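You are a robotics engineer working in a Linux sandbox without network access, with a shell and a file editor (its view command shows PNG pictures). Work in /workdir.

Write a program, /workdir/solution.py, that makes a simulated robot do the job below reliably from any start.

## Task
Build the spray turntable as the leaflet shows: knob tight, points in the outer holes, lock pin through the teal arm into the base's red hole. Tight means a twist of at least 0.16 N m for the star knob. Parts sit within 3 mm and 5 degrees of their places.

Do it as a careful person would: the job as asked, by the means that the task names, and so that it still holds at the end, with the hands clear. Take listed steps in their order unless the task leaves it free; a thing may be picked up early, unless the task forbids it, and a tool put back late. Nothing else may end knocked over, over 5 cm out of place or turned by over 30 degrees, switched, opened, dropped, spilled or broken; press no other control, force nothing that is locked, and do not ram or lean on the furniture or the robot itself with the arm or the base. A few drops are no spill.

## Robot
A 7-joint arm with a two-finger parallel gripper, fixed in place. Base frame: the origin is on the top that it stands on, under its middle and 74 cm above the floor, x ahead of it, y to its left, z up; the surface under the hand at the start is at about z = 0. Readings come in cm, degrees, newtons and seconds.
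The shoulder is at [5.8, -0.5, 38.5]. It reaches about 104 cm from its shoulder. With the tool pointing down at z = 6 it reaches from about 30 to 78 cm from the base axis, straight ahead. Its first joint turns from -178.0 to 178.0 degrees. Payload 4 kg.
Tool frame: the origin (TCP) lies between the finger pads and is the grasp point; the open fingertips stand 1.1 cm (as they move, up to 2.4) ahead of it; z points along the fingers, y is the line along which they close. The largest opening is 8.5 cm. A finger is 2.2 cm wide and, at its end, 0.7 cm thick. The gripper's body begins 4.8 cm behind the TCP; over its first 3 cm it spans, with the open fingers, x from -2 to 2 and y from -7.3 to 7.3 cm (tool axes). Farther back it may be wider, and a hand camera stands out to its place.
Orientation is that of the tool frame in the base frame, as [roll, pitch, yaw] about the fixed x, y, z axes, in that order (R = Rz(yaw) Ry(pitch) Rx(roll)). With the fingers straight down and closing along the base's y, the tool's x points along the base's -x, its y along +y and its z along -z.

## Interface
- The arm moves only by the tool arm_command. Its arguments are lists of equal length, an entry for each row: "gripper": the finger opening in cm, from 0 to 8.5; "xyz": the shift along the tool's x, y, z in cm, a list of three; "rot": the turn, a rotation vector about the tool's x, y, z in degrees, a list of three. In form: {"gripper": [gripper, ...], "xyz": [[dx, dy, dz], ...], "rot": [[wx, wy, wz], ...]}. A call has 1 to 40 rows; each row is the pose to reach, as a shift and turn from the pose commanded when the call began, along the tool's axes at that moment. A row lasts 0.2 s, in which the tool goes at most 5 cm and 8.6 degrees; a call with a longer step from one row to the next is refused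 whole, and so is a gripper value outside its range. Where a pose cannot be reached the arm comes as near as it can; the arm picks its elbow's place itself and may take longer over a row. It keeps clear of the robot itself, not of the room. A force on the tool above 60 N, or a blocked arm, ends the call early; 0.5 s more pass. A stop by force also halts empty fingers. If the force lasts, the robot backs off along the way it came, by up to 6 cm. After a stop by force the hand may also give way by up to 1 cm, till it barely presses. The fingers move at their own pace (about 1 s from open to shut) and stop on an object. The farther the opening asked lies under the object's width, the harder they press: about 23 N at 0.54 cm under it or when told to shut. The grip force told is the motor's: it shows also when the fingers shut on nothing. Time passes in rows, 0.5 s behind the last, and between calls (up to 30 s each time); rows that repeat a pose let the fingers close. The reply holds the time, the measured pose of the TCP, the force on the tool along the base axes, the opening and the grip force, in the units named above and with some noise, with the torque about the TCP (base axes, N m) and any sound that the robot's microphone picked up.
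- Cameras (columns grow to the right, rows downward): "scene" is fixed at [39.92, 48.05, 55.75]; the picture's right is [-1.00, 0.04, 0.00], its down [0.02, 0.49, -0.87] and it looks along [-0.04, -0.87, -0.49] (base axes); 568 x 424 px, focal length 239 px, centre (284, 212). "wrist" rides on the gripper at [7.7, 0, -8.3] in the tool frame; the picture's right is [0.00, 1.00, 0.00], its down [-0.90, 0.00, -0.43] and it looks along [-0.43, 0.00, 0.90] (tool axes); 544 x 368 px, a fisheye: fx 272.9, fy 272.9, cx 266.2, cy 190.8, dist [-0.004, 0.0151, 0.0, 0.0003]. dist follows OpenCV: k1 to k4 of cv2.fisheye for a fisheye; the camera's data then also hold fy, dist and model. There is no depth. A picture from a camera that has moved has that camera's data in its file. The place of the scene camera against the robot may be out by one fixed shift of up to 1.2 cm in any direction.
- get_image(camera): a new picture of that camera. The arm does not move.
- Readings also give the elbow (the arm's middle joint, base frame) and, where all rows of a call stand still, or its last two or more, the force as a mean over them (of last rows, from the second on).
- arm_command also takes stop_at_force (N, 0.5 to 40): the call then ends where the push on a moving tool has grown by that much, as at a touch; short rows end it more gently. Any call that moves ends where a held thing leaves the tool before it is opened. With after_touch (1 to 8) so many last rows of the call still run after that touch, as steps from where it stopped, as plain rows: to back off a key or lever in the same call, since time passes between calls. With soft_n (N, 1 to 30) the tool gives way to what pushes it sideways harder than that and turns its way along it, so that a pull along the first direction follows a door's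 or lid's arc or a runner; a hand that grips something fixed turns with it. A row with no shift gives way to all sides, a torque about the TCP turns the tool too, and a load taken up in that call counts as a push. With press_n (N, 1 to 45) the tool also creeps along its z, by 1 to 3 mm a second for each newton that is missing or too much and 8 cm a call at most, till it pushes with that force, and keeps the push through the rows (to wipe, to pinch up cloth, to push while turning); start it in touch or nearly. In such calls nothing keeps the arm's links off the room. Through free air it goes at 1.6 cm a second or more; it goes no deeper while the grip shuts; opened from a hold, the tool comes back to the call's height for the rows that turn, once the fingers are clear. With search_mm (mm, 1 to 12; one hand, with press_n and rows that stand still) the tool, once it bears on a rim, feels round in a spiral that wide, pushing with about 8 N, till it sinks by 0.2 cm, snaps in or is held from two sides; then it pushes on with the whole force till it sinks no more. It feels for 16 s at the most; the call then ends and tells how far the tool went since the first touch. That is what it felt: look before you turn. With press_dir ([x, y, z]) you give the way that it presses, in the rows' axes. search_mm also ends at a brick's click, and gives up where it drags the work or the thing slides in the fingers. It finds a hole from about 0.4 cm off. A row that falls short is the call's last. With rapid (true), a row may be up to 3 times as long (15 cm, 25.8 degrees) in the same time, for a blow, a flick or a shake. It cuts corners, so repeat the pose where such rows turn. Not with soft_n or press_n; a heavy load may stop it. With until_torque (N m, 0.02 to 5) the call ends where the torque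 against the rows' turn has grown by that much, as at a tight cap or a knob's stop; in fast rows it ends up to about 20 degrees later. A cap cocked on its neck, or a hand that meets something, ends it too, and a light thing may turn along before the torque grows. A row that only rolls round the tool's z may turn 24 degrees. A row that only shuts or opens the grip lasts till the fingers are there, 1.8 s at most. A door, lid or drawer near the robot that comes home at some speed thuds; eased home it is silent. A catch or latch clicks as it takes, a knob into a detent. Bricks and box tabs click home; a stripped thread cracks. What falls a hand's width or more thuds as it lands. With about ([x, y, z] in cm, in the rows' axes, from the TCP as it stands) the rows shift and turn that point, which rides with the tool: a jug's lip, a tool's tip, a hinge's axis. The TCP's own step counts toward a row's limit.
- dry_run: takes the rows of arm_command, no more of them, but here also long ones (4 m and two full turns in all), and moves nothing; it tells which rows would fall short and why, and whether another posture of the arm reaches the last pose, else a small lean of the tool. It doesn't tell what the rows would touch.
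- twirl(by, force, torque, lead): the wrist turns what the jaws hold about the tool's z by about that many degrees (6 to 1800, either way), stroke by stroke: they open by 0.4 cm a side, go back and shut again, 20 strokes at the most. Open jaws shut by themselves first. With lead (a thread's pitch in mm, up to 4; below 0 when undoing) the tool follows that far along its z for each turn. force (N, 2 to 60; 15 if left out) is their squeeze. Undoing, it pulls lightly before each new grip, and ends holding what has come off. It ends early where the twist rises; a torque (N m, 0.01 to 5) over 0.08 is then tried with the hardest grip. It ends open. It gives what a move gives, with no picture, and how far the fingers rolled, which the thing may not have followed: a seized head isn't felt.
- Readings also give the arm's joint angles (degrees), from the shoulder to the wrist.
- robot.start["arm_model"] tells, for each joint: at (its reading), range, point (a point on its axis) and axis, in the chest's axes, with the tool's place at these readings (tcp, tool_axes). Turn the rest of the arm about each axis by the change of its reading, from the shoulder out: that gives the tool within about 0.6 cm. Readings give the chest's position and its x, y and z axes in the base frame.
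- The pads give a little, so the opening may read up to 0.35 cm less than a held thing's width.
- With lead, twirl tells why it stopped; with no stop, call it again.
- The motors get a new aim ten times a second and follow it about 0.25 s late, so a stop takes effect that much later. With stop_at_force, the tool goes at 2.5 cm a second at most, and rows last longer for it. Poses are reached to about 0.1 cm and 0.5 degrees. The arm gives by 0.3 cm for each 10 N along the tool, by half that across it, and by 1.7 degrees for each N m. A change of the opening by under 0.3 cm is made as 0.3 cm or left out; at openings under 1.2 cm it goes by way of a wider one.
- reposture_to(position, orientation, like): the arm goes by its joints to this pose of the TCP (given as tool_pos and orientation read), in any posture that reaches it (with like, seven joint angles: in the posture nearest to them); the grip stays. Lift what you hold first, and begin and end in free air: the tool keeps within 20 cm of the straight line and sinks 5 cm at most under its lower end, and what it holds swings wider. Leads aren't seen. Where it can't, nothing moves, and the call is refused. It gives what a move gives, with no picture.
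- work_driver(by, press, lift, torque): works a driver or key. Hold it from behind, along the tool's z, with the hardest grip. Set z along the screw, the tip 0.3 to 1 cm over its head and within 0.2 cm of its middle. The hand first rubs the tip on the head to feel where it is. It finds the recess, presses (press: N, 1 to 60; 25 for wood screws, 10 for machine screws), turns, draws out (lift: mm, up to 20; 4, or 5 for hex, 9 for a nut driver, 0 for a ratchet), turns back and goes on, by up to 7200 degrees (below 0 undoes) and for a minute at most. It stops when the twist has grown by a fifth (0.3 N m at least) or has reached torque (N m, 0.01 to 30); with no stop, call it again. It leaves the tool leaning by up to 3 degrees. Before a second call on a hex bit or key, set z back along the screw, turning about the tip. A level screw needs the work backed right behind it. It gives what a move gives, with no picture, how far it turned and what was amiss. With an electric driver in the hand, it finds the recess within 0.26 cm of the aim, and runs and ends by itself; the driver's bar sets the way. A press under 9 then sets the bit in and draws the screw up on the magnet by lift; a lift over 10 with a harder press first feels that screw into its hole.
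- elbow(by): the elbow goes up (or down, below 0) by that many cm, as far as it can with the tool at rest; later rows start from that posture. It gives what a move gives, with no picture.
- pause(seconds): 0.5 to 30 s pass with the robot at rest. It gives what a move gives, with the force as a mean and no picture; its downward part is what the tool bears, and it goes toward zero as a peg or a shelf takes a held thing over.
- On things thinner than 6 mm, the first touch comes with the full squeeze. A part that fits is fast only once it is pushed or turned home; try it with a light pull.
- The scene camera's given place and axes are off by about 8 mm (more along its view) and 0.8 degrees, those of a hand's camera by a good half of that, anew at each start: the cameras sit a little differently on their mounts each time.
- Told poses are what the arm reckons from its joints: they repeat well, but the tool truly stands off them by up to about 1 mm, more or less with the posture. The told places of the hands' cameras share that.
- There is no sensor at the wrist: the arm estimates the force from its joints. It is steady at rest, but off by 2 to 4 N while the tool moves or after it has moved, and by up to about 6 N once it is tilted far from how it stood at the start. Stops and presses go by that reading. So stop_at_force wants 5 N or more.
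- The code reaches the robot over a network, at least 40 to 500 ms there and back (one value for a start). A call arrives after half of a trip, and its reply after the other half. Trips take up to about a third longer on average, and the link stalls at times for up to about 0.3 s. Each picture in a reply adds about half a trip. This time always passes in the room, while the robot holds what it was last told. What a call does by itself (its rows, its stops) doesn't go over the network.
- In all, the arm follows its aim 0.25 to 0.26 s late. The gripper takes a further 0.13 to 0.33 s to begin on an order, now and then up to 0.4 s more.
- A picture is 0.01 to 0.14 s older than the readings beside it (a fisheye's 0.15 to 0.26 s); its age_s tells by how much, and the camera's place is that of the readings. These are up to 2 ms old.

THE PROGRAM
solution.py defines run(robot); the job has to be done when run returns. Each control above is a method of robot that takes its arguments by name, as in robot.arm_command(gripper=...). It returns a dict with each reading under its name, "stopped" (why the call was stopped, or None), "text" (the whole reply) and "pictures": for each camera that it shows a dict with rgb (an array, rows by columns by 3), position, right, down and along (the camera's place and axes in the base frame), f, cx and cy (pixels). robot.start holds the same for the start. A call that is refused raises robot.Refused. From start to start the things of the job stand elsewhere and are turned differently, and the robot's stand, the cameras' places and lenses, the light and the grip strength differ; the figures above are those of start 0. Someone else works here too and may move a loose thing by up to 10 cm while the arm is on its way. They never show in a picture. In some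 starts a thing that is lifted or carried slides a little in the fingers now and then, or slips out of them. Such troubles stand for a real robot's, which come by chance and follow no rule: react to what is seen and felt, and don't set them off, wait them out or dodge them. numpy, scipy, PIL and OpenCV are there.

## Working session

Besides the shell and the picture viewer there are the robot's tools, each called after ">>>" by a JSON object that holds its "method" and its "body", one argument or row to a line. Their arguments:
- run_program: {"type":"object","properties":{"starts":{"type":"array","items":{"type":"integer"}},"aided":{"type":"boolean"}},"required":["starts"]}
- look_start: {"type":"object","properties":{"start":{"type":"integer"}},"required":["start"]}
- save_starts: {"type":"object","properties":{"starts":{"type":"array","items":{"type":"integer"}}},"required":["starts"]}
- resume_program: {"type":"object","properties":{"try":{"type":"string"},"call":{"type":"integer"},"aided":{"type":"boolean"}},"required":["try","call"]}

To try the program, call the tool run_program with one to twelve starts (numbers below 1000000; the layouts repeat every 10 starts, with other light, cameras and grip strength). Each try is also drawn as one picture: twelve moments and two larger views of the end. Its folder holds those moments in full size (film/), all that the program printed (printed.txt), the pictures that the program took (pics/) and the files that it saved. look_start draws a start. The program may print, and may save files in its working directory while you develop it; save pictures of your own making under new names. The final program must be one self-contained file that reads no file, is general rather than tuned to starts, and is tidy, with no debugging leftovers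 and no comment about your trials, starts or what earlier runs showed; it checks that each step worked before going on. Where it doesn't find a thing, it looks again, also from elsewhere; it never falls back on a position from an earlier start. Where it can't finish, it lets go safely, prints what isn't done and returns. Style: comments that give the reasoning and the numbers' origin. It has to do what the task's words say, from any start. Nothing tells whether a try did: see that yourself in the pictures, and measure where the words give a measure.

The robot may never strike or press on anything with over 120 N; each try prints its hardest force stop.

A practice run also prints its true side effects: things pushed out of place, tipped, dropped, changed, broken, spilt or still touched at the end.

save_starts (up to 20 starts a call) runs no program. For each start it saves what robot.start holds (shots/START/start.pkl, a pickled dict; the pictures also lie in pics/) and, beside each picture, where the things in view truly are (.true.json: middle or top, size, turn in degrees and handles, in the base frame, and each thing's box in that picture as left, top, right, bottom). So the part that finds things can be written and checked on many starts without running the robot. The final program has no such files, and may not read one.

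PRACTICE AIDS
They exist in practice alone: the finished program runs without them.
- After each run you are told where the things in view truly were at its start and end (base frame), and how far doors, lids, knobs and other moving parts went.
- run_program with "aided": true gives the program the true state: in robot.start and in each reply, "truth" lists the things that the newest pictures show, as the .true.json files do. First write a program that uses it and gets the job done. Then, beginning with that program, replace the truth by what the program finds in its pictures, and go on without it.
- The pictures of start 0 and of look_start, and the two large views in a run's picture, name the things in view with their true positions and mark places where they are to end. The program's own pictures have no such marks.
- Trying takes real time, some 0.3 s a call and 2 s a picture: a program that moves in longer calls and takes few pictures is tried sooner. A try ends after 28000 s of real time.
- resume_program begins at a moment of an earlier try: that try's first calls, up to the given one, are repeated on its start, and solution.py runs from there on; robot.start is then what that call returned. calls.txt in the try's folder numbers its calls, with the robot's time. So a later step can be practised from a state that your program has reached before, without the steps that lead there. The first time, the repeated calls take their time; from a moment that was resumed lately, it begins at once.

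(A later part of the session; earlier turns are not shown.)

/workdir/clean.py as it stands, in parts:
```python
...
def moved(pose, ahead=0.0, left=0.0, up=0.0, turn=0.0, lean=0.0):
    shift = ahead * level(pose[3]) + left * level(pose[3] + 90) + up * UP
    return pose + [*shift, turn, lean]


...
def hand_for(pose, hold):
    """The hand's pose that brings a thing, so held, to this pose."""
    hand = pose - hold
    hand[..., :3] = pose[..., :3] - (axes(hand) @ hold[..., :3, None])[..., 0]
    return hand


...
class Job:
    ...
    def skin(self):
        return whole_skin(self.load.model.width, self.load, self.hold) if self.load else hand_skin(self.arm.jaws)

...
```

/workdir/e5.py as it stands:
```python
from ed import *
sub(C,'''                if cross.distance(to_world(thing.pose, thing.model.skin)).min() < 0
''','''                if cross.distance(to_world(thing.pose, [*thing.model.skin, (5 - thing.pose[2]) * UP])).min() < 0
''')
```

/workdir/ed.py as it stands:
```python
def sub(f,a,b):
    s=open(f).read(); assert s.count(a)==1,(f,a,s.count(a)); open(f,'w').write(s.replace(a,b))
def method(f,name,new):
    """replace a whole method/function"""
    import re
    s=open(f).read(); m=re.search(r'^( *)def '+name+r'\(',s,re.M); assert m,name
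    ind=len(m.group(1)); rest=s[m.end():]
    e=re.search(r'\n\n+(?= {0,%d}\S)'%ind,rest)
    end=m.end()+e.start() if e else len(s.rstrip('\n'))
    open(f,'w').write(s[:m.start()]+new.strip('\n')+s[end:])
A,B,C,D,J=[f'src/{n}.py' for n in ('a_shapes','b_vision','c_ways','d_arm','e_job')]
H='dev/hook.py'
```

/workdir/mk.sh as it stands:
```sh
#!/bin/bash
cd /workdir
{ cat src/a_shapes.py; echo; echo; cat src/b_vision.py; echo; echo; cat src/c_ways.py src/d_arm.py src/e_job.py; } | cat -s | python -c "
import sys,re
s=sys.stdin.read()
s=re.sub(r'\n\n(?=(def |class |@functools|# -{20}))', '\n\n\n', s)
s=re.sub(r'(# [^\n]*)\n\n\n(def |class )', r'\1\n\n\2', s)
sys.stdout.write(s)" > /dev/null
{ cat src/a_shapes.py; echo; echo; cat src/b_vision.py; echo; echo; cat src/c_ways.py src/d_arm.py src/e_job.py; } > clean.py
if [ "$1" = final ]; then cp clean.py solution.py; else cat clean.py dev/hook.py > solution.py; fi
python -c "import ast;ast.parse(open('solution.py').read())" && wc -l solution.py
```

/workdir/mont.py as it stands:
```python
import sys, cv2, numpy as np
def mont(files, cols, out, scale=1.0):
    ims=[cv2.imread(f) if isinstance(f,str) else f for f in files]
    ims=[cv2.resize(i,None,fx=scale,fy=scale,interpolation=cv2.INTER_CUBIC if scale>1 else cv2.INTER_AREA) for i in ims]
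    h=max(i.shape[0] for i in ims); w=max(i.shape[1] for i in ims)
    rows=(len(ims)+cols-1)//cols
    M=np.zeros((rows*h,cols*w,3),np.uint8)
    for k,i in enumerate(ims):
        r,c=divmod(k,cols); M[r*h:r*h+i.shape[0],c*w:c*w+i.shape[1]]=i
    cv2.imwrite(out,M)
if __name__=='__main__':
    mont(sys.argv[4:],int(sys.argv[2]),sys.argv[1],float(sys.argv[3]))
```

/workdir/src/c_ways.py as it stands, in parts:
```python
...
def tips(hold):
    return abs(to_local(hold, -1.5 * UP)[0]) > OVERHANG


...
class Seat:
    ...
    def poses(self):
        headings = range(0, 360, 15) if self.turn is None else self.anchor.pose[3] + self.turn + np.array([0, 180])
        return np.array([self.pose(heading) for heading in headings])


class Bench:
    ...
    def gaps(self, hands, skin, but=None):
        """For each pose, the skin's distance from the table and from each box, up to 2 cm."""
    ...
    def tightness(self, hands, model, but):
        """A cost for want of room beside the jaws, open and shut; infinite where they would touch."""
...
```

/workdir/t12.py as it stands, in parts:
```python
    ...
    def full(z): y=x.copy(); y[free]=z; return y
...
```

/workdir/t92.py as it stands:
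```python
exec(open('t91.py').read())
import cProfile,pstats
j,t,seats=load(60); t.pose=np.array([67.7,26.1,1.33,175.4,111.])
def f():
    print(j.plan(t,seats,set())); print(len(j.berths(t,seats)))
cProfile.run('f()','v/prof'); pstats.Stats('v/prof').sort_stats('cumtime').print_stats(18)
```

```bash
cd /workdir; cat >> e5.py <<'E'
sub(C,'''        fine = self.gaps(hands, skin, but).min(1) > 0.07
        cost = np.full(len(hands), np.inf)
        if fine.any():
            # Raised a little, the fingertips no longer count what lies just under them.
            cost[fine] = 25 * np.maximum(0.8 - self.gaps(hands[fine] + [0, 0, 0.5, 0, 0], skin, but).min(1), 0)
        return cost
''','''        fine, cost = np.arange(len(hands)), np.full(len(hands), np.inf)
        # A few of the points rule out most poses at little cost.
        for points in (skin[::13], skin):
            fine = fine[self.gaps(hands[fine], points, but).min(1) > 0.07]
        # Raised a little, the fingertips no longer count what lies just under them.
        cost[fine] = 25 * np.maximum(0.8 - self.gaps(hands[fine] + [0, 0, 0.5, 0, 0], skin, but).min(1), 0)
        return cost
''')
sub(C,'''        options = [(hand_for(moved(pose, up=fall), hold), seat, fall) for seat in seats for pose in seat.poses()
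                   for fall in np.arange(0, seat.drop + 0.3 * slack + 0.01, 0.15)
                   if not (seat.anchor.model and tips(hold))]
        hands = np.reshape([option[0] for option in options], (-1, 5))
''','''        if seats[0].anchor.model and tips(hold):
            return []
        options = [(hand + [0, 0, fall, 0, 0], seat, fall) for seat in seats for hand in hand_for(seat.poses(), hold)
                   for fall in np.arange(0, seat.drop + 0.3 * slack + 0.01, 0.15)]
        hands = np.array([option[0] for option in options])
''')
sub(C,'''        if fine.any():
            costs[fine] += self.tightness(hands[fine], thing.model, thing)
''','''        costs[fine] += self.tightness(hands[fine], thing.model, thing)
''')
sub(C,'''            if len(batch):
                tight = self.tightness(hands[batch], model, thing)
                for k in batch[np.argsort(costs[batch] + tight)][:np.isfinite(tight).sum()]:
                    yield hands[k], holds[k]
''','''            tight = self.tightness(hands[batch], model, thing)
            for k in batch[np.argsort(costs[batch] + tight)][:np.isfinite(tight).sum()]:
                yield hands[k], holds[k]
''')
sub(C,'''np.array_split(order, len(order) // 150 + 1)''','''np.array_split(np.array(order, int), len(order) // 150 + 1)''')
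E
python3 e5.py; ./mk.sh; OMP_NUM_THREADS=1 timeout 300 python3 t92.py | cut -c1-130 | head -22;  rm v/fail_*; export OMP_NUM_THREADS=1 OPENBLAS_NUM_THREADS=1; timeout 500 python3 t90.py 0 200 > o1.txt 2>&1; grep -c layout o1.txt; grep -B2 -e FAIL -e NOPARK -e Error -e ' push ' o1.txt | cut -c1-210
```

```text
1875 solution.py
None
6
Sun Dec 27 07:51:29 2026    v/prof

         1280498 function calls (1280476 primitive calls) in 3.030 seconds

   Ordered by: cumulative time
   List reduced from 188 to 18 due to restriction <18>

   ncalls  tottime  percall  cumtime  percall filename:lineno(function)
        1    0.000    0.000    3.030    3.030 {built-in method builtins.exec}
        1    0.000    0.000    3.030    3.030 <string>:1(<module>)
        1    0.000    0.000    3.030    3.030 /workdir/t92.py:4(f)
        8    0.009    0.001    2.993    0.374 <string>:1452(plan)
      400    0.708    0.002    2.532    0.006 <string>:822(gaps)
       92    0.119    0.001    2.375    0.026 <string>:913(landings)
      101    0.007    0.000    2.283    0.023 <string>:902(tightness)
        1    0.000    0.000    1.100    1.100 <string>:1476(berths)
        6    0.000    0.000    0.973    0.162 <string>:1480(leads_on)
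     5197    0.680    0.000    0.680    0.000 <string>:104(box_distance)
    12994    0.137    0.000    0.411    0.000 <string>:40(axes)
    45235    0.150    0.000    0.356    0.000 <string>:35(level)
116
layout 31 101s
   TIMEOUT
   FAIL wooden arm [ 18.8   7.4   0.9 -37.    0. ] 100.0s hand [ 45.5   2.9  12.  315.7   0. ]
--
   park painting point  [ 67.3  13.4   1.3 229.7 111. ] -> [  60.    -0.8    1.3  359.1 -111. ] pick [ 67.5  13.6   3.3 409.7 -20. ] hold [  0.5  -1.9 -91. ] off -0.4 place [ 60.3  -0.8   3.3 359.1 -20. ] 1s
layout 60 102s
   NOPARK painting point [ 46.8   1.7   1.3 265.9 111. ]  75s
   TIMEOUT
   FAIL painting point 1 [ 46.8   1.7   1.3 265.9 111. ] 100.0s hand [ 44.9 -20.4  12.9 285.    0. ]
--
   park painting point  [ 58.9  39.4   1.3  41.6 111. ] -> [ 51.2  14.    1.3 152.2 111. ] pick [58.6 39.1  3.3 41.6 25. ] hold [-0.5 -1.9 86. ] off 0.5 place [ 51.6  13.8   3.3 152.2  25. ] 2s
   TIMEOUT
   FAIL painting point 2 [  49.9   53.2    3.  -120.2    0. ] 100.0s hand [43.3 19.4 12.3  0.  71. ]
--
layout 73 101s
   TIMEOUT
   FAIL wooden arm [ 19.9  11.4   0.9 -16.4   0. ] 100.0s hand [ 47.6  -6.9  12.  445.2   0. ]
```

```bash
cd /workdir; grep -B4 -e FAIL o1.txt | cut -c1-230; ls v/fail_*; python3 mont.py v/lay.png 4 1 v/fail_*.png
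```

```text
layout 49 4s
layout 50 2s
layout 31 101s
   TIMEOUT
   FAIL wooden arm [ 18.8   7.4   0.9 -37.    0. ] 100.0s hand [ 45.5   2.9  12.  315.7   0. ]
--
   park painting point  [ 67.3  13.4   1.3 229.7 111. ] -> [  60.    -0.8    1.3  359.1 -111. ] pick [ 67.5  13.6   3.3 409.7 -20. ] hold [  0.5  -1.9 -91. ] off -0.4 place [ 60.3  -0.8   3.3 359.1 -20. ] 1s
layout 60 102s
   NOPARK painting point [ 46.8   1.7   1.3 265.9 111. ]  75s
   TIMEOUT
   FAIL painting point 1 [ 46.8   1.7   1.3 265.9 111. ] 100.0s hand [ 44.9 -20.4  12.9 285.    0. ]
layout 72 105s
   park painting point  [ 58.9  39.4   1.3  41.6 111. ] -> [ 51.2  14.    1.3 152.2 111. ] pick [58.6 39.1  3.3 41.6 25. ] hold [-0.5 -1.9 86. ] off 0.5 place [ 51.6  13.8   3.3 152.2  25. ] 2s
   TIMEOUT
   FAIL painting point 2 [  49.9   53.2    3.  -120.2    0. ] 100.0s hand [43.3 19.4 12.3  0.  71. ]
--
layout 83 5s
layout 84 3s
layout 73 101s
   TIMEOUT
   FAIL wooden arm [ 19.9  11.4   0.9 -16.4   0. ] 100.0s hand [ 47.6  -6.9  12.  445.2   0. ]
v/fail_31.pkl
v/fail_31.png
v/fail_60.pkl
v/fail_60.png
v/fail_72.pkl
v/fail_72.png
v/fail_73.pkl
v/fail_73.png
```

View /workdir/v/lay.png

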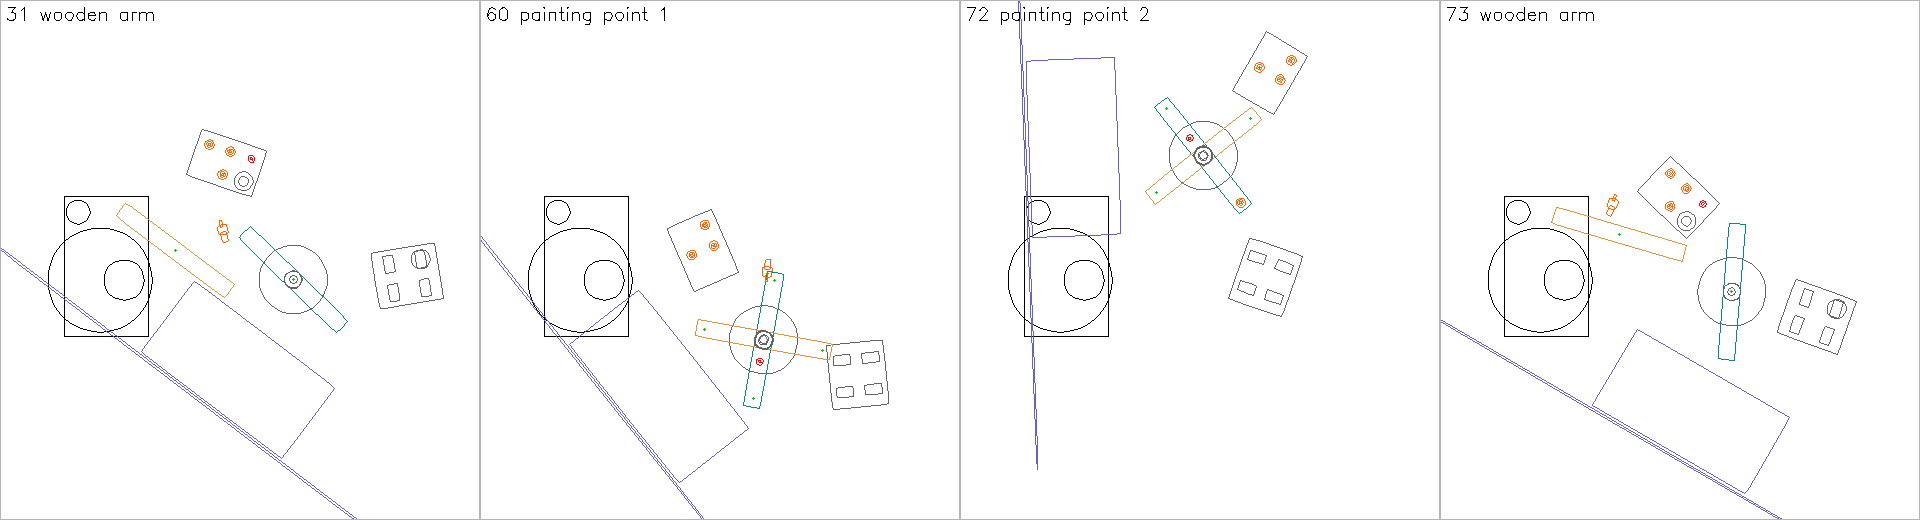

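```bash
cd /workdir && ls && wc -l src/*.py && cat mk.sh && cat src/a_shapes.py
```

```text
clean.py
crop.py
dev
e1.py
e10.py
e11.py
e12.py
e2.py
e3.py
e4.py
e5.py
e6.py
e7.py
e8.py
e9.py
ed.py
held.pkl
lay.py
lg.sh
mk.sh
mkexp.py
mont.py
o1.txt
o2.txt
pics
pk.py
runs
shots
solution.py
src
src_014
src_015
src_021
src_029
src_033
start0
t1.py
t10.py
t11.py
t12.py
t13.py
t14.py
t15.py
t16.py
t17.py
t18.py
t19.py
t2.py
t20.py
t21.py
t22.py
t23.py
t24.py
t25.py
t26.py
t27.py
t28.py
t29.py
t3.py
t30.py
t31.py
t32.py
t33.py
t34.py
t35.py
t36.py
t37.py
t38.py
t39.py
t4.py
t40.py
t41.py
t42.py
t43.py
t44.py
t45.py
t46.py
t5.py
t50.py
t51.py
t52.py
t53.py
t54.py
t55.py
t56.py
t57.py
t58.py
t59.py
t6.py
t60.py
t61.py
t62.py
t63.py
t7.py
t70.py
t71.py
t72.py
t73.py
t74.py
t75.py
t76.py
t77.py
t78.py
t79.py
t8.py
t80.py
t81.py
t82.py
t9.py
t90.py
t91.py
t92.py
t93.py
tv.py
tw.py
v
  342 src/a_shapes.py
  333 src/b_vision.py
  323 src/c_ways.py
   96 src/d_arm.py
  705 src/e_job.py
 1799 total
#!/bin/bash
cd /workdir
{ cat src/a_shapes.py; echo; echo; cat src/b_vision.py; echo; echo; cat src/c_ways.py src/d_arm.py src/e_job.py; } | cat -s | python -c "
import sys,re
s=sys.stdin.read()
s=re.sub(r'\n\n(?=(def |class |@functools|# -{20}))', '\n\n\n', s)
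s=re.sub(r'(# [^\n]*)\n\n\n(def |class )', r'\1\n\n\2', s)
sys.stdout.write(s)" > /dev/null
{ cat src/a_shapes.py; echo; echo; cat src/b_vision.py; echo; echo; cat src/c_ways.py src/d_arm.py src/e_job.py; } > clean.py
if [ "$1" = final ]; then cp clean.py solution.py; else cat clean.py dev/hook.py > solution.py; fi
python -c "import ast;ast.parse(open('solution.py').read())" && wc -l solution.py
"""Build the spray turntable in the leaflet's order.

The hand camera finds every part by its colour and outline, and looks again before each grip
and each fit. A box model of the work place picks grips and ways that touch nothing. Each step
is checked by what the fingers feel and by a picture; a step that fails is done again from a
fresh survey. Lengths are in cm, angles in degrees.
"""
import collections
import copy
import functools
import itertools

import cv2
import numpy as np
from scipy.spatial.transform import Rotation


class Setback(Exception):
    """A step did not work; the message says what was seen or felt."""


# ---------------------------------------------------------------------------------------------
# Poses. The jaws always close along a level line, so five numbers place the hand or a thing:
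# x, y, z, heading and lean. The axes are forward, left and up; a lean raises the forward axis.
# The hand's forward axis points to its camera, and its up axis away from the fingertips.

UP = np.array([0.0, 0.0, 1.0])
AS_TOOL = np.diag([1.0, -1.0, -1.0])


def wrap(angle):
    return (angle + 180) % 360 - 180


def level(heading):
    a = np.radians(heading)
    return np.stack([np.cos(a), np.sin(a), 0 * a], -1)


def axes(pose):
    lean = np.radians(pose[..., 4:])
    ahead = level(pose[..., 3])
    return np.stack([ahead * np.cos(lean) + UP * np.sin(lean), level(pose[..., 3] + 90),
                     UP * np.cos(lean) - ahead * np.sin(lean)], -1)


def pose_of(place, frame):
    heading = np.degrees(np.arctan2(-frame[0, 1], frame[1, 1]))
    return np.array([*place, heading, np.degrees(np.arctan2(frame[2, 0], frame[2, 2]))])


def to_world(pose, points):
    return np.asarray(points, float) @ axes(pose).swapaxes(-1, -2) + pose[..., None, :3]


def to_local(pose, points):
    return (points - pose[:3]) @ axes(pose)


def moved(pose, ahead=0.0, left=0.0, up=0.0, turn=0.0, lean=0.0):
    shift = ahead * level(pose[3]) + left * level(pose[3] + 90) + up * UP
    return pose + [*shift, turn, lean]


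def flipped(pose):
    """The same place for a thing that looks alike from both ends."""
    return np.array([*pose[:3], pose[3] + 180, -pose[4]])


def hold_of(hand, pose):
    """A thing's pose as the hand sees it."""
    return np.array([*to_local(hand, pose[:3]), wrap(pose[3] - hand[3]), pose[4] - hand[4]])


def carried(hand, hold):
    return np.concatenate([to_world(hand, [hold[:3]])[..., 0, :], hand[..., 3:] + hold[3:]], -1)


def hand_for(pose, hold):
    """The hand's pose that brings a thing, so held, to this pose."""
    hand = pose - hold
    hand[..., :3] = pose[..., :3] - (axes(hand) @ hold[..., :3, None])[..., 0]
    return hand


def apart(a, b):
    return np.linalg.norm(a[..., :2] - b[..., :2], axis=-1)


# ---------------------------------------------------------------------------------------------
# Shapes. A box is its middle, its half sizes and the radius of its upright corners. An edge is
# a row of points, each with its direction, its outward normal and the depth of the wall below
# (negative if the wall is rounded off at the top).

def box(x0, x1, y0, y1, z0, z1, corner=0.0):
    low, high = np.sort([[x0, y0, z0], [x1, y1, z1]], 0)
    return np.array([*(high + low) / 2, *(high - low) / 2, corner])


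def drum(radius, z0, z1, x=0.0, y=0.0):
    return box(x - radius, x + radius, y - radius, y + radius, z0, z1, radius)


def box_distance(b, points):
    q = np.abs(points - b[:3]) - b[3:6]
    x, y, z = q[..., 0] + b[6], q[..., 1] + b[6], q[..., 2]
    flat = np.hypot(np.maximum(x, 0), np.maximum(y, 0)) + np.minimum(np.maximum(x, y), 0) - b[6]
    return np.hypot(np.maximum(flat, 0), np.maximum(z, 0)) + np.minimum(np.maximum(flat, z), 0)


def box_skin(b, step):
    """Points on a box's surface, at most about a step apart."""
    ticks = [np.linspace(-1, 1, int(np.ceil(2 * half / step)) + 1) for half in b[3:6]]
    q = np.stack(np.meshgrid(*ticks), -1).reshape(-1, 3)
    q = q[np.abs(q).max(1) == 1]
    if b[6]:
        q[:, :2] /= np.maximum(np.linalg.norm(q[:, :2], axis=1, keepdims=True), 1)
    return b[:3] + q * b[3:6]


def line(a, b, count, wall=0.0):
    """A straight edge; seen from above, its thing lies to the left of the way from a to b."""
    a, b = np.array(a, float), np.array(b, float)
    way = (b - a) / np.linalg.norm(b - a)
    points = a + (np.arange(count)[:, None] + 0.5) / count * (b - a)
    return np.hstack([points, np.tile([*way, *np.cross(way, UP), wall], (count, 1))])


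def circle(radius, z, count, wall=0.0, x=0.0, hole=False):
    a = np.arange(count) * 360 / count
    points = level(a) * np.reshape(radius, (-1, 1)) + [x, 0, z]
    ways = np.roll(points, -1, 0) - np.roll(points, 1, 0)
    ways *= (-1 if hole else 1) / np.linalg.norm(ways, axis=1, keepdims=True)
    return np.hstack([points, ways, np.cross(ways, UP), np.full((count, 1), wall)])


def rectangle(half_x, half_y, z, counts, wall):
    c = [(-half_x, -half_y, z), (half_x, -half_y, z), (half_x, half_y, z), (-half_x, half_y, z)]
    return np.vstack([line(c[k], c[(k + 1) % 4], counts[k % 2], wall) for k in range(4)])


def lathe(*profile):
    """Points on a convex body of revolution with this (radius, z) profile."""
    return np.vstack([circle(radius, z, 36)[:, :3] for radius, z in profile])


def straddle(edge, *gaps):
    """Pairs of spots, one inside and one outside of an edge."""
    return np.vstack([np.hstack([edge[:, :3] - gap * edge[:, 6:9], edge[:, :3] + gap * edge[:, 6:9]])
                      for gap in gaps])


class Model:
    """What a kind of thing looks like, what room it takes and how it is gripped.

    boxes: its bulk. edges, hulls: its crisp edges and its round, convex bodies.
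    spots: by paint, pairs of spots of which the first has that paint and the second has not.
    rests: how it can lie, as (height over its support, lean, lowest and highest such support).
    period: the turn after which it looks the same, 0 if it is round. grain: the search step.
    width: across the grip. bite: how far the fingertips should reach past its origin.
    """

    def __init__(self, name, boxes, edges=(), hulls=(), spots=None, rests=(), period=0, grain=1.0,
                 width=0.0, bite=0.0):
        self.name, self.boxes, self.hulls, self.spots = name, boxes, hulls, spots
        self.edges = np.vstack([np.empty((0, 10)), *edges])
        self.rests, self.period, self.grain = rests, period, grain
        self.width, self.bite = width, bite
        self.skin = np.vstack([box_skin(b, 1.7) for b in boxes]) if width else None


# All sizes of the job's things are measured from close pictures of the hand camera. The origin
# of a part is where it is gripped; that of the other things is on the table.

BORE, HOLE = 1.04, 0.41                              # radii of the holes for the spindle and for the pegs
RED_HOLE, INNER_HOLE, OUTER_HOLE = 5.5, 11.0, 15.0   # distances from the spindle
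DISC_TOP, HUB_TOP, CROSS_TOP, STUD_TOP = 1.5, 3.2, 6.3, 8.1

BASE = Model(
    "base", [drum(8.5, 0, DISC_TOP), drum(2.2, DISC_TOP, HUB_TOP), drum(1.0, HUB_TOP, STUD_TOP)],
    [circle(8.5, DISC_TOP, 120, 1.05), circle(1.2, DISC_TOP, 24, x=RED_HOLE),
     circle(HOLE, DISC_TOP, 8, x=RED_HOLE)],
    spots={"dark": straddle(circle(8.5, 1.2, 18), 0.6, 1.5, 3.0),
           "red": straddle(circle(1.5, DISC_TOP, 8, x=RED_HOLE), 0.7)},
    rests=[(0, 0, 0, 0)], period=360, grain=1.5)

BOARD = Model(
    "bearing board", [box(-8, 8, -7, 7, 0, 0.7)] + [
        box(x - 1.2, x + 1.2, y - 2.1, y + 2.1, 0.7, 1.6) for x in (-4, 4) for y in (-3.6, 3.6)],
    [rectangle(8, 7, 0.7, (20, 20), 0.7)],
    spots={"wood": straddle(rectangle(8, 7, 0.6, (6, 6), 0), 0.4, 1.0)},
    rests=[(0, 0, 0, 0)], period=180, grain=1.2)

BLOCK = Model(
    "point block", [box(-8.5, 8.5, -6, 6, 0, 2.4)], [rectangle(8.5, 6, 2.4, (20, 16), 2.4)],
    spots={"warm": straddle(rectangle(8.5, 6, 1.6, (6, 5), 0), 0.6, 1.4)},
    rests=[(0, 0, 0, 0)], period=180, grain=1.2)


def ring_model(name, radius, thickness, bite, **gaps):
    top = thickness / 2
    rims = np.vstack([circle(radius, top / 2, 17), circle(BORE, top / 2, 13, hole=True)])
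    # Each ring's body is 0.4 cm thick. Its edges are rounded, so it looks a little slimmer.
    return Model(name, [drum(radius + 0.2, -top, top)],
                 [circle(radius - 0.015, 0.19, 48, 0.37), circle(BORE + 0.015, 0.19, 32, 0.37, hole=True)],
                 spots={paint: straddle(rims, *gaps[paint]) for paint in gaps}, rests=[(top, 0, 0, 7)],
                 grain=0.3, width=2 * radius, bite=top + bite)


# The rails leave 0.9 cm under a ring, so the fingertips can reach 0.6 cm below it. The washer
# is set down on the cross, where they can't: it is gripped less deep.
RACE = ring_model("bearing race", 1.98, 0.4, 0.6, grey=(0.13, 0.32))
CAGE = ring_model("roller cage", 1.94, 0.5, 0.6, yellow=(0.13, 0.32), brass=(0.3, 0.55))
NYLON = ring_model("nylon washer", 2.2, 0.4, 0.25, grey=(0.13, 0.32))


def arm_model(name, paint, bore_height, holes):
    rim = rectangle(17, 2, 0.9, (56, 10), 1.8)
    edges = [rim[np.abs(rim[:, 0]) > 2.4], circle(BORE, bore_height, 24)]
    edges += [circle(HOLE, 0.9, 18, x=side * x) for x in holes for side in (1, -1)]
    return Model(name, [box(-17, 17, -2, 2, -0.9, 0.9)], edges,
                 spots={paint: straddle(rectangle(17, 2, 0.6, (10, 3), 0), 0.6, 1.5)},
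                 rests=[(0.9, 0, 0, 2.5)], period=180, grain=1.2, width=4.0, bite=0.7)


TEAL = arm_model("teal arm", "teal", 0.0, (RED_HOLE, INNER_HOLE, OUTER_HOLE))
WOOD = arm_model("wooden arm", "wood", 0.9, (INNER_HOLE, OUTER_HOLE))
RINGS, BARS = (NYLON, RACE, CAGE), (TEAL, WOOD)

# The room that the locked cross takes on the base, with some to spare.
CROSS = Model("cross", [box(-17.6, 17.6, -3, 3, 4.1, 6.7), box(-3, 3, -17.6, 17.6, 4.1, 6.7)])

KNOB_DROP, PIN_DROP, PEG_DROP = 2.2, 6.7, 2.1   # from the origin down to the lower end

# The knob's six lobes have a rounded rim.
KNOB_RIM = circle(2.32 + 0.15 * np.cos(np.arange(72) * np.pi / 6), 0.22, 72, -0.7)
KNOB = Model(
    "star knob", [drum(2.35, -0.6, 0.6), drum(1.25, -KNOB_DROP, -0.6)], [KNOB_RIM],
    spots={"dark": straddle(KNOB_RIM[::3], 0.15, 0.4, 1.2) - np.tile(0.25 * UP, 2)},
    rests=[(KNOB_DROP, 0, 0, 7)], period=60, grain=0.5, width=4.68, bite=0.8)

PIN = Model(
    "lock pin", [drum(0.9, -1.1, 1.2), drum(0.37, -PIN_DROP, -1.1)],
    [circle(0.6, 1.2, 24)],
    [lathe((0.73, -1.2), (0.9, -0.6), (0.9, 0.75), (0.6, 1.2)),
     lathe((0.39, -1.2), (0.39, -PIN_DROP + 0.2), (0.2, -PIN_DROP))],
    spots={"red": np.vstack([straddle(circle(r, z, 6), gap) for r, z, gap in
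                             ((1.1, -0.8, 0.5), (1.1, 0.7, 0.5), (1.0, 0, 0.9))]),
           "grey": np.array([[0, 0, z, 0, y, z] for z in (-2, -3.2, -4.4) for y in (-0.75, 0.75)])},
    rests=[(PIN_DROP - 2.0, 0, 2.3, 2.5), (0.98, 85, 0, 7)], grain=0.4, width=1.8, bite=1.0)

POINT = Model(
    "painting point", [drum(1.2, -0.6, 1.2), drum(0.7, 1.2, 3.4), drum(0.35, -PEG_DROP, -0.6)],
    hulls=[lathe((1.2, -0.6), (1.2, 0.6), (0.15, 3.4)), lathe((0.35, -0.6), (0.35, -PEG_DROP))],
    spots={"orange": np.vstack([straddle(circle(r, z, 6), gap) for r, z, gap in
                                ((1.3, -0.4, 0.4), (1.3, 0.5, 0.4), (1.0, 1.7, 0.6), (1.0, 2.8, 0.95),
                                 (1.0, -1.6, 0.95))])},
    rests=[(0.6, 0, 2.3, 7), (PEG_DROP, 0, 0, 2), (1.33, 111, 0, 7)], grain=0.4, width=2.4, bite=0.45)

# The leaflet is an A3 sheet on a prop, with its origin in the middle of its lower edge. Its
# boxes are 1 cm too large, as it is only found roughly. The wall is somewhere behind it.
SHEET = np.array([-13.4, 0, 26.5])


def sheet_spots():
    def spot(across, rise):
        return [*(SHEET * rise + [0, across, 0])]

    pairs = []
    for gap in (1.5, 3.5):
        pairs += [spot(y, gap / 25) + [gap, y, 0] for y in np.linspace(-17, 17, 10)]
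        pairs += [spot(y, 1 - gap / 25) + spot(y, 1 + gap / 25) for y in np.linspace(-17, 17, 5)]
        pairs += [spot(s * (20 - gap), r) + spot(s * (21 + gap), r) for s in (1, -1) for r in np.linspace(0.1, 0.9, 7)]
    return np.array(pairs + [spot(y, r) + [5, y, 0] for y in np.linspace(-15, 15, 5) for r in (0.3, 0.5, 0.7)])


SHEET_CORNERS = [(0, 21, 0), SHEET + (0, 21, 0), SHEET - (0, 21, 0), (0, -21, 0), (0, 21, 0)]
LEAFLET = Model(
    "leaflet", [box(-21, 1 + SHEET[0] * k / 14, -22, 22, 0, SHEET[2] * (k + 1) / 14 + (k == 13))
                for k in range(14)] + [box(-60, -22, -150, 150, 0, 150)],
    [line(a, b, 30) for a, b in zip(SHEET_CORNERS, SHEET_CORNERS[1:])], spots={"print": sheet_spots()})

# The robot's own stand: foot, plate, column and pole.
STAND = Model("stand", [drum(13, 0, 6), box(-9, 12, -14, 21, 6, 10), drum(5, 10, 45, 6, 0),
                        drum(3, 10, 100, -5.5, 17)])


def tip_reach(opening):
    """How far the fingertips stand ahead of the TCP: the fingers swing on links as they shut."""
    return float(np.interp(opening, [0, 2.4, 4, 5.5, 7, 8.5], [2.42, 2.4, 2.26, 2.01, 1.64, 1.12]))


def finger_model(opening):
    """The palm and both fingers with their links, and the edges of the pads as the hand camera sees them."""
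    y, tip = opening / 2, -tip_reach(opening)
    boxes, edges, spots = [box(-3.8, 3.8, -4.3, 4.3, 7.8, 14)], [], []
    for s in (1, -1):
        inner, outer, end, root = s * (y + 0.02), s * (y + 0.67), tip + 0.31, tip + 3.72
        boxes += [box(-1.1, 1.1, inner, outer, tip, root),
                  box(-1.1, 1.1, outer, s * (y + 1.5), tip + 1, root),
                  box(-1.4, 1.4, s * max(y - 0.1, 0), s * (y + 3.2), root, tip + 6),
                  box(-2, 2, s * min(y, 1.6), s * min(y + 4.6, 7.3), tip + 6, tip + 11)]
        # The pad's corner is rounded, so its side ends 0.3 cm short of the tip.
        edges += [line((1.1, inner + s * 0.1, end), (1.1, outer - s * 0.1, end), 8),
                  line((0.7, inner, tip), (-0.8, inner, tip), 10),
                  line((-1.1, inner, end + 0.4), (-1.1, inner, root - 0.2), 14),
                  line((1.1, outer, end + 0.1), (1.1, outer, end + 0.7), 5),
                  line((1.1, inner + s * 0.25, root), (1.1, outer - s * 0.1, root), 5)]
        for gap in (0.08, 0.2):
            spots += [[-1.1, inner + s * gap, z, -1.1, inner - s * gap, z] for z in (tip + 1, tip + 2.5)]
            spots += [[1.1 - gap, inner + s * w, end + gap, 1.1 + gap, inner + s * w, end - gap]
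                      for w in (0.15, 0.4)]
    return Model("fingers", boxes, edges, spots={"shade": np.array(spots)}, width=8.5)


class Thing:
    def __init__(self, model, pose=None):
        self.model, self.pose = model, pose
        self.seat = None   # set once it is built in
        self.last_seen = None

    def lose(self):
        if self.pose is not None:
            self.last_seen, self.pose = self.pose, None

    def distance(self, points):
        local = to_local(self.pose, points)
        return np.min([box_distance(b, local) for b in self.model.boxes], 0)


def support(things, points, radius):
    """The height of what a small thing of this radius would lie on at these places."""
    height = np.zeros(len(points))
    for thing in things:
        if thing.model in (BASE, BOARD, BLOCK, TEAL, WOOD):
            local = to_local(thing.pose, points) * [1, 1, 0]
            for b in thing.model.boxes[:1 if thing.model is BASE else None]:
                over = box_distance(b, local + UP * b[2]) < radius - 0.3
                height[over] = np.maximum(height[over], thing.pose[2] + b[2] + b[5])
    return height
```

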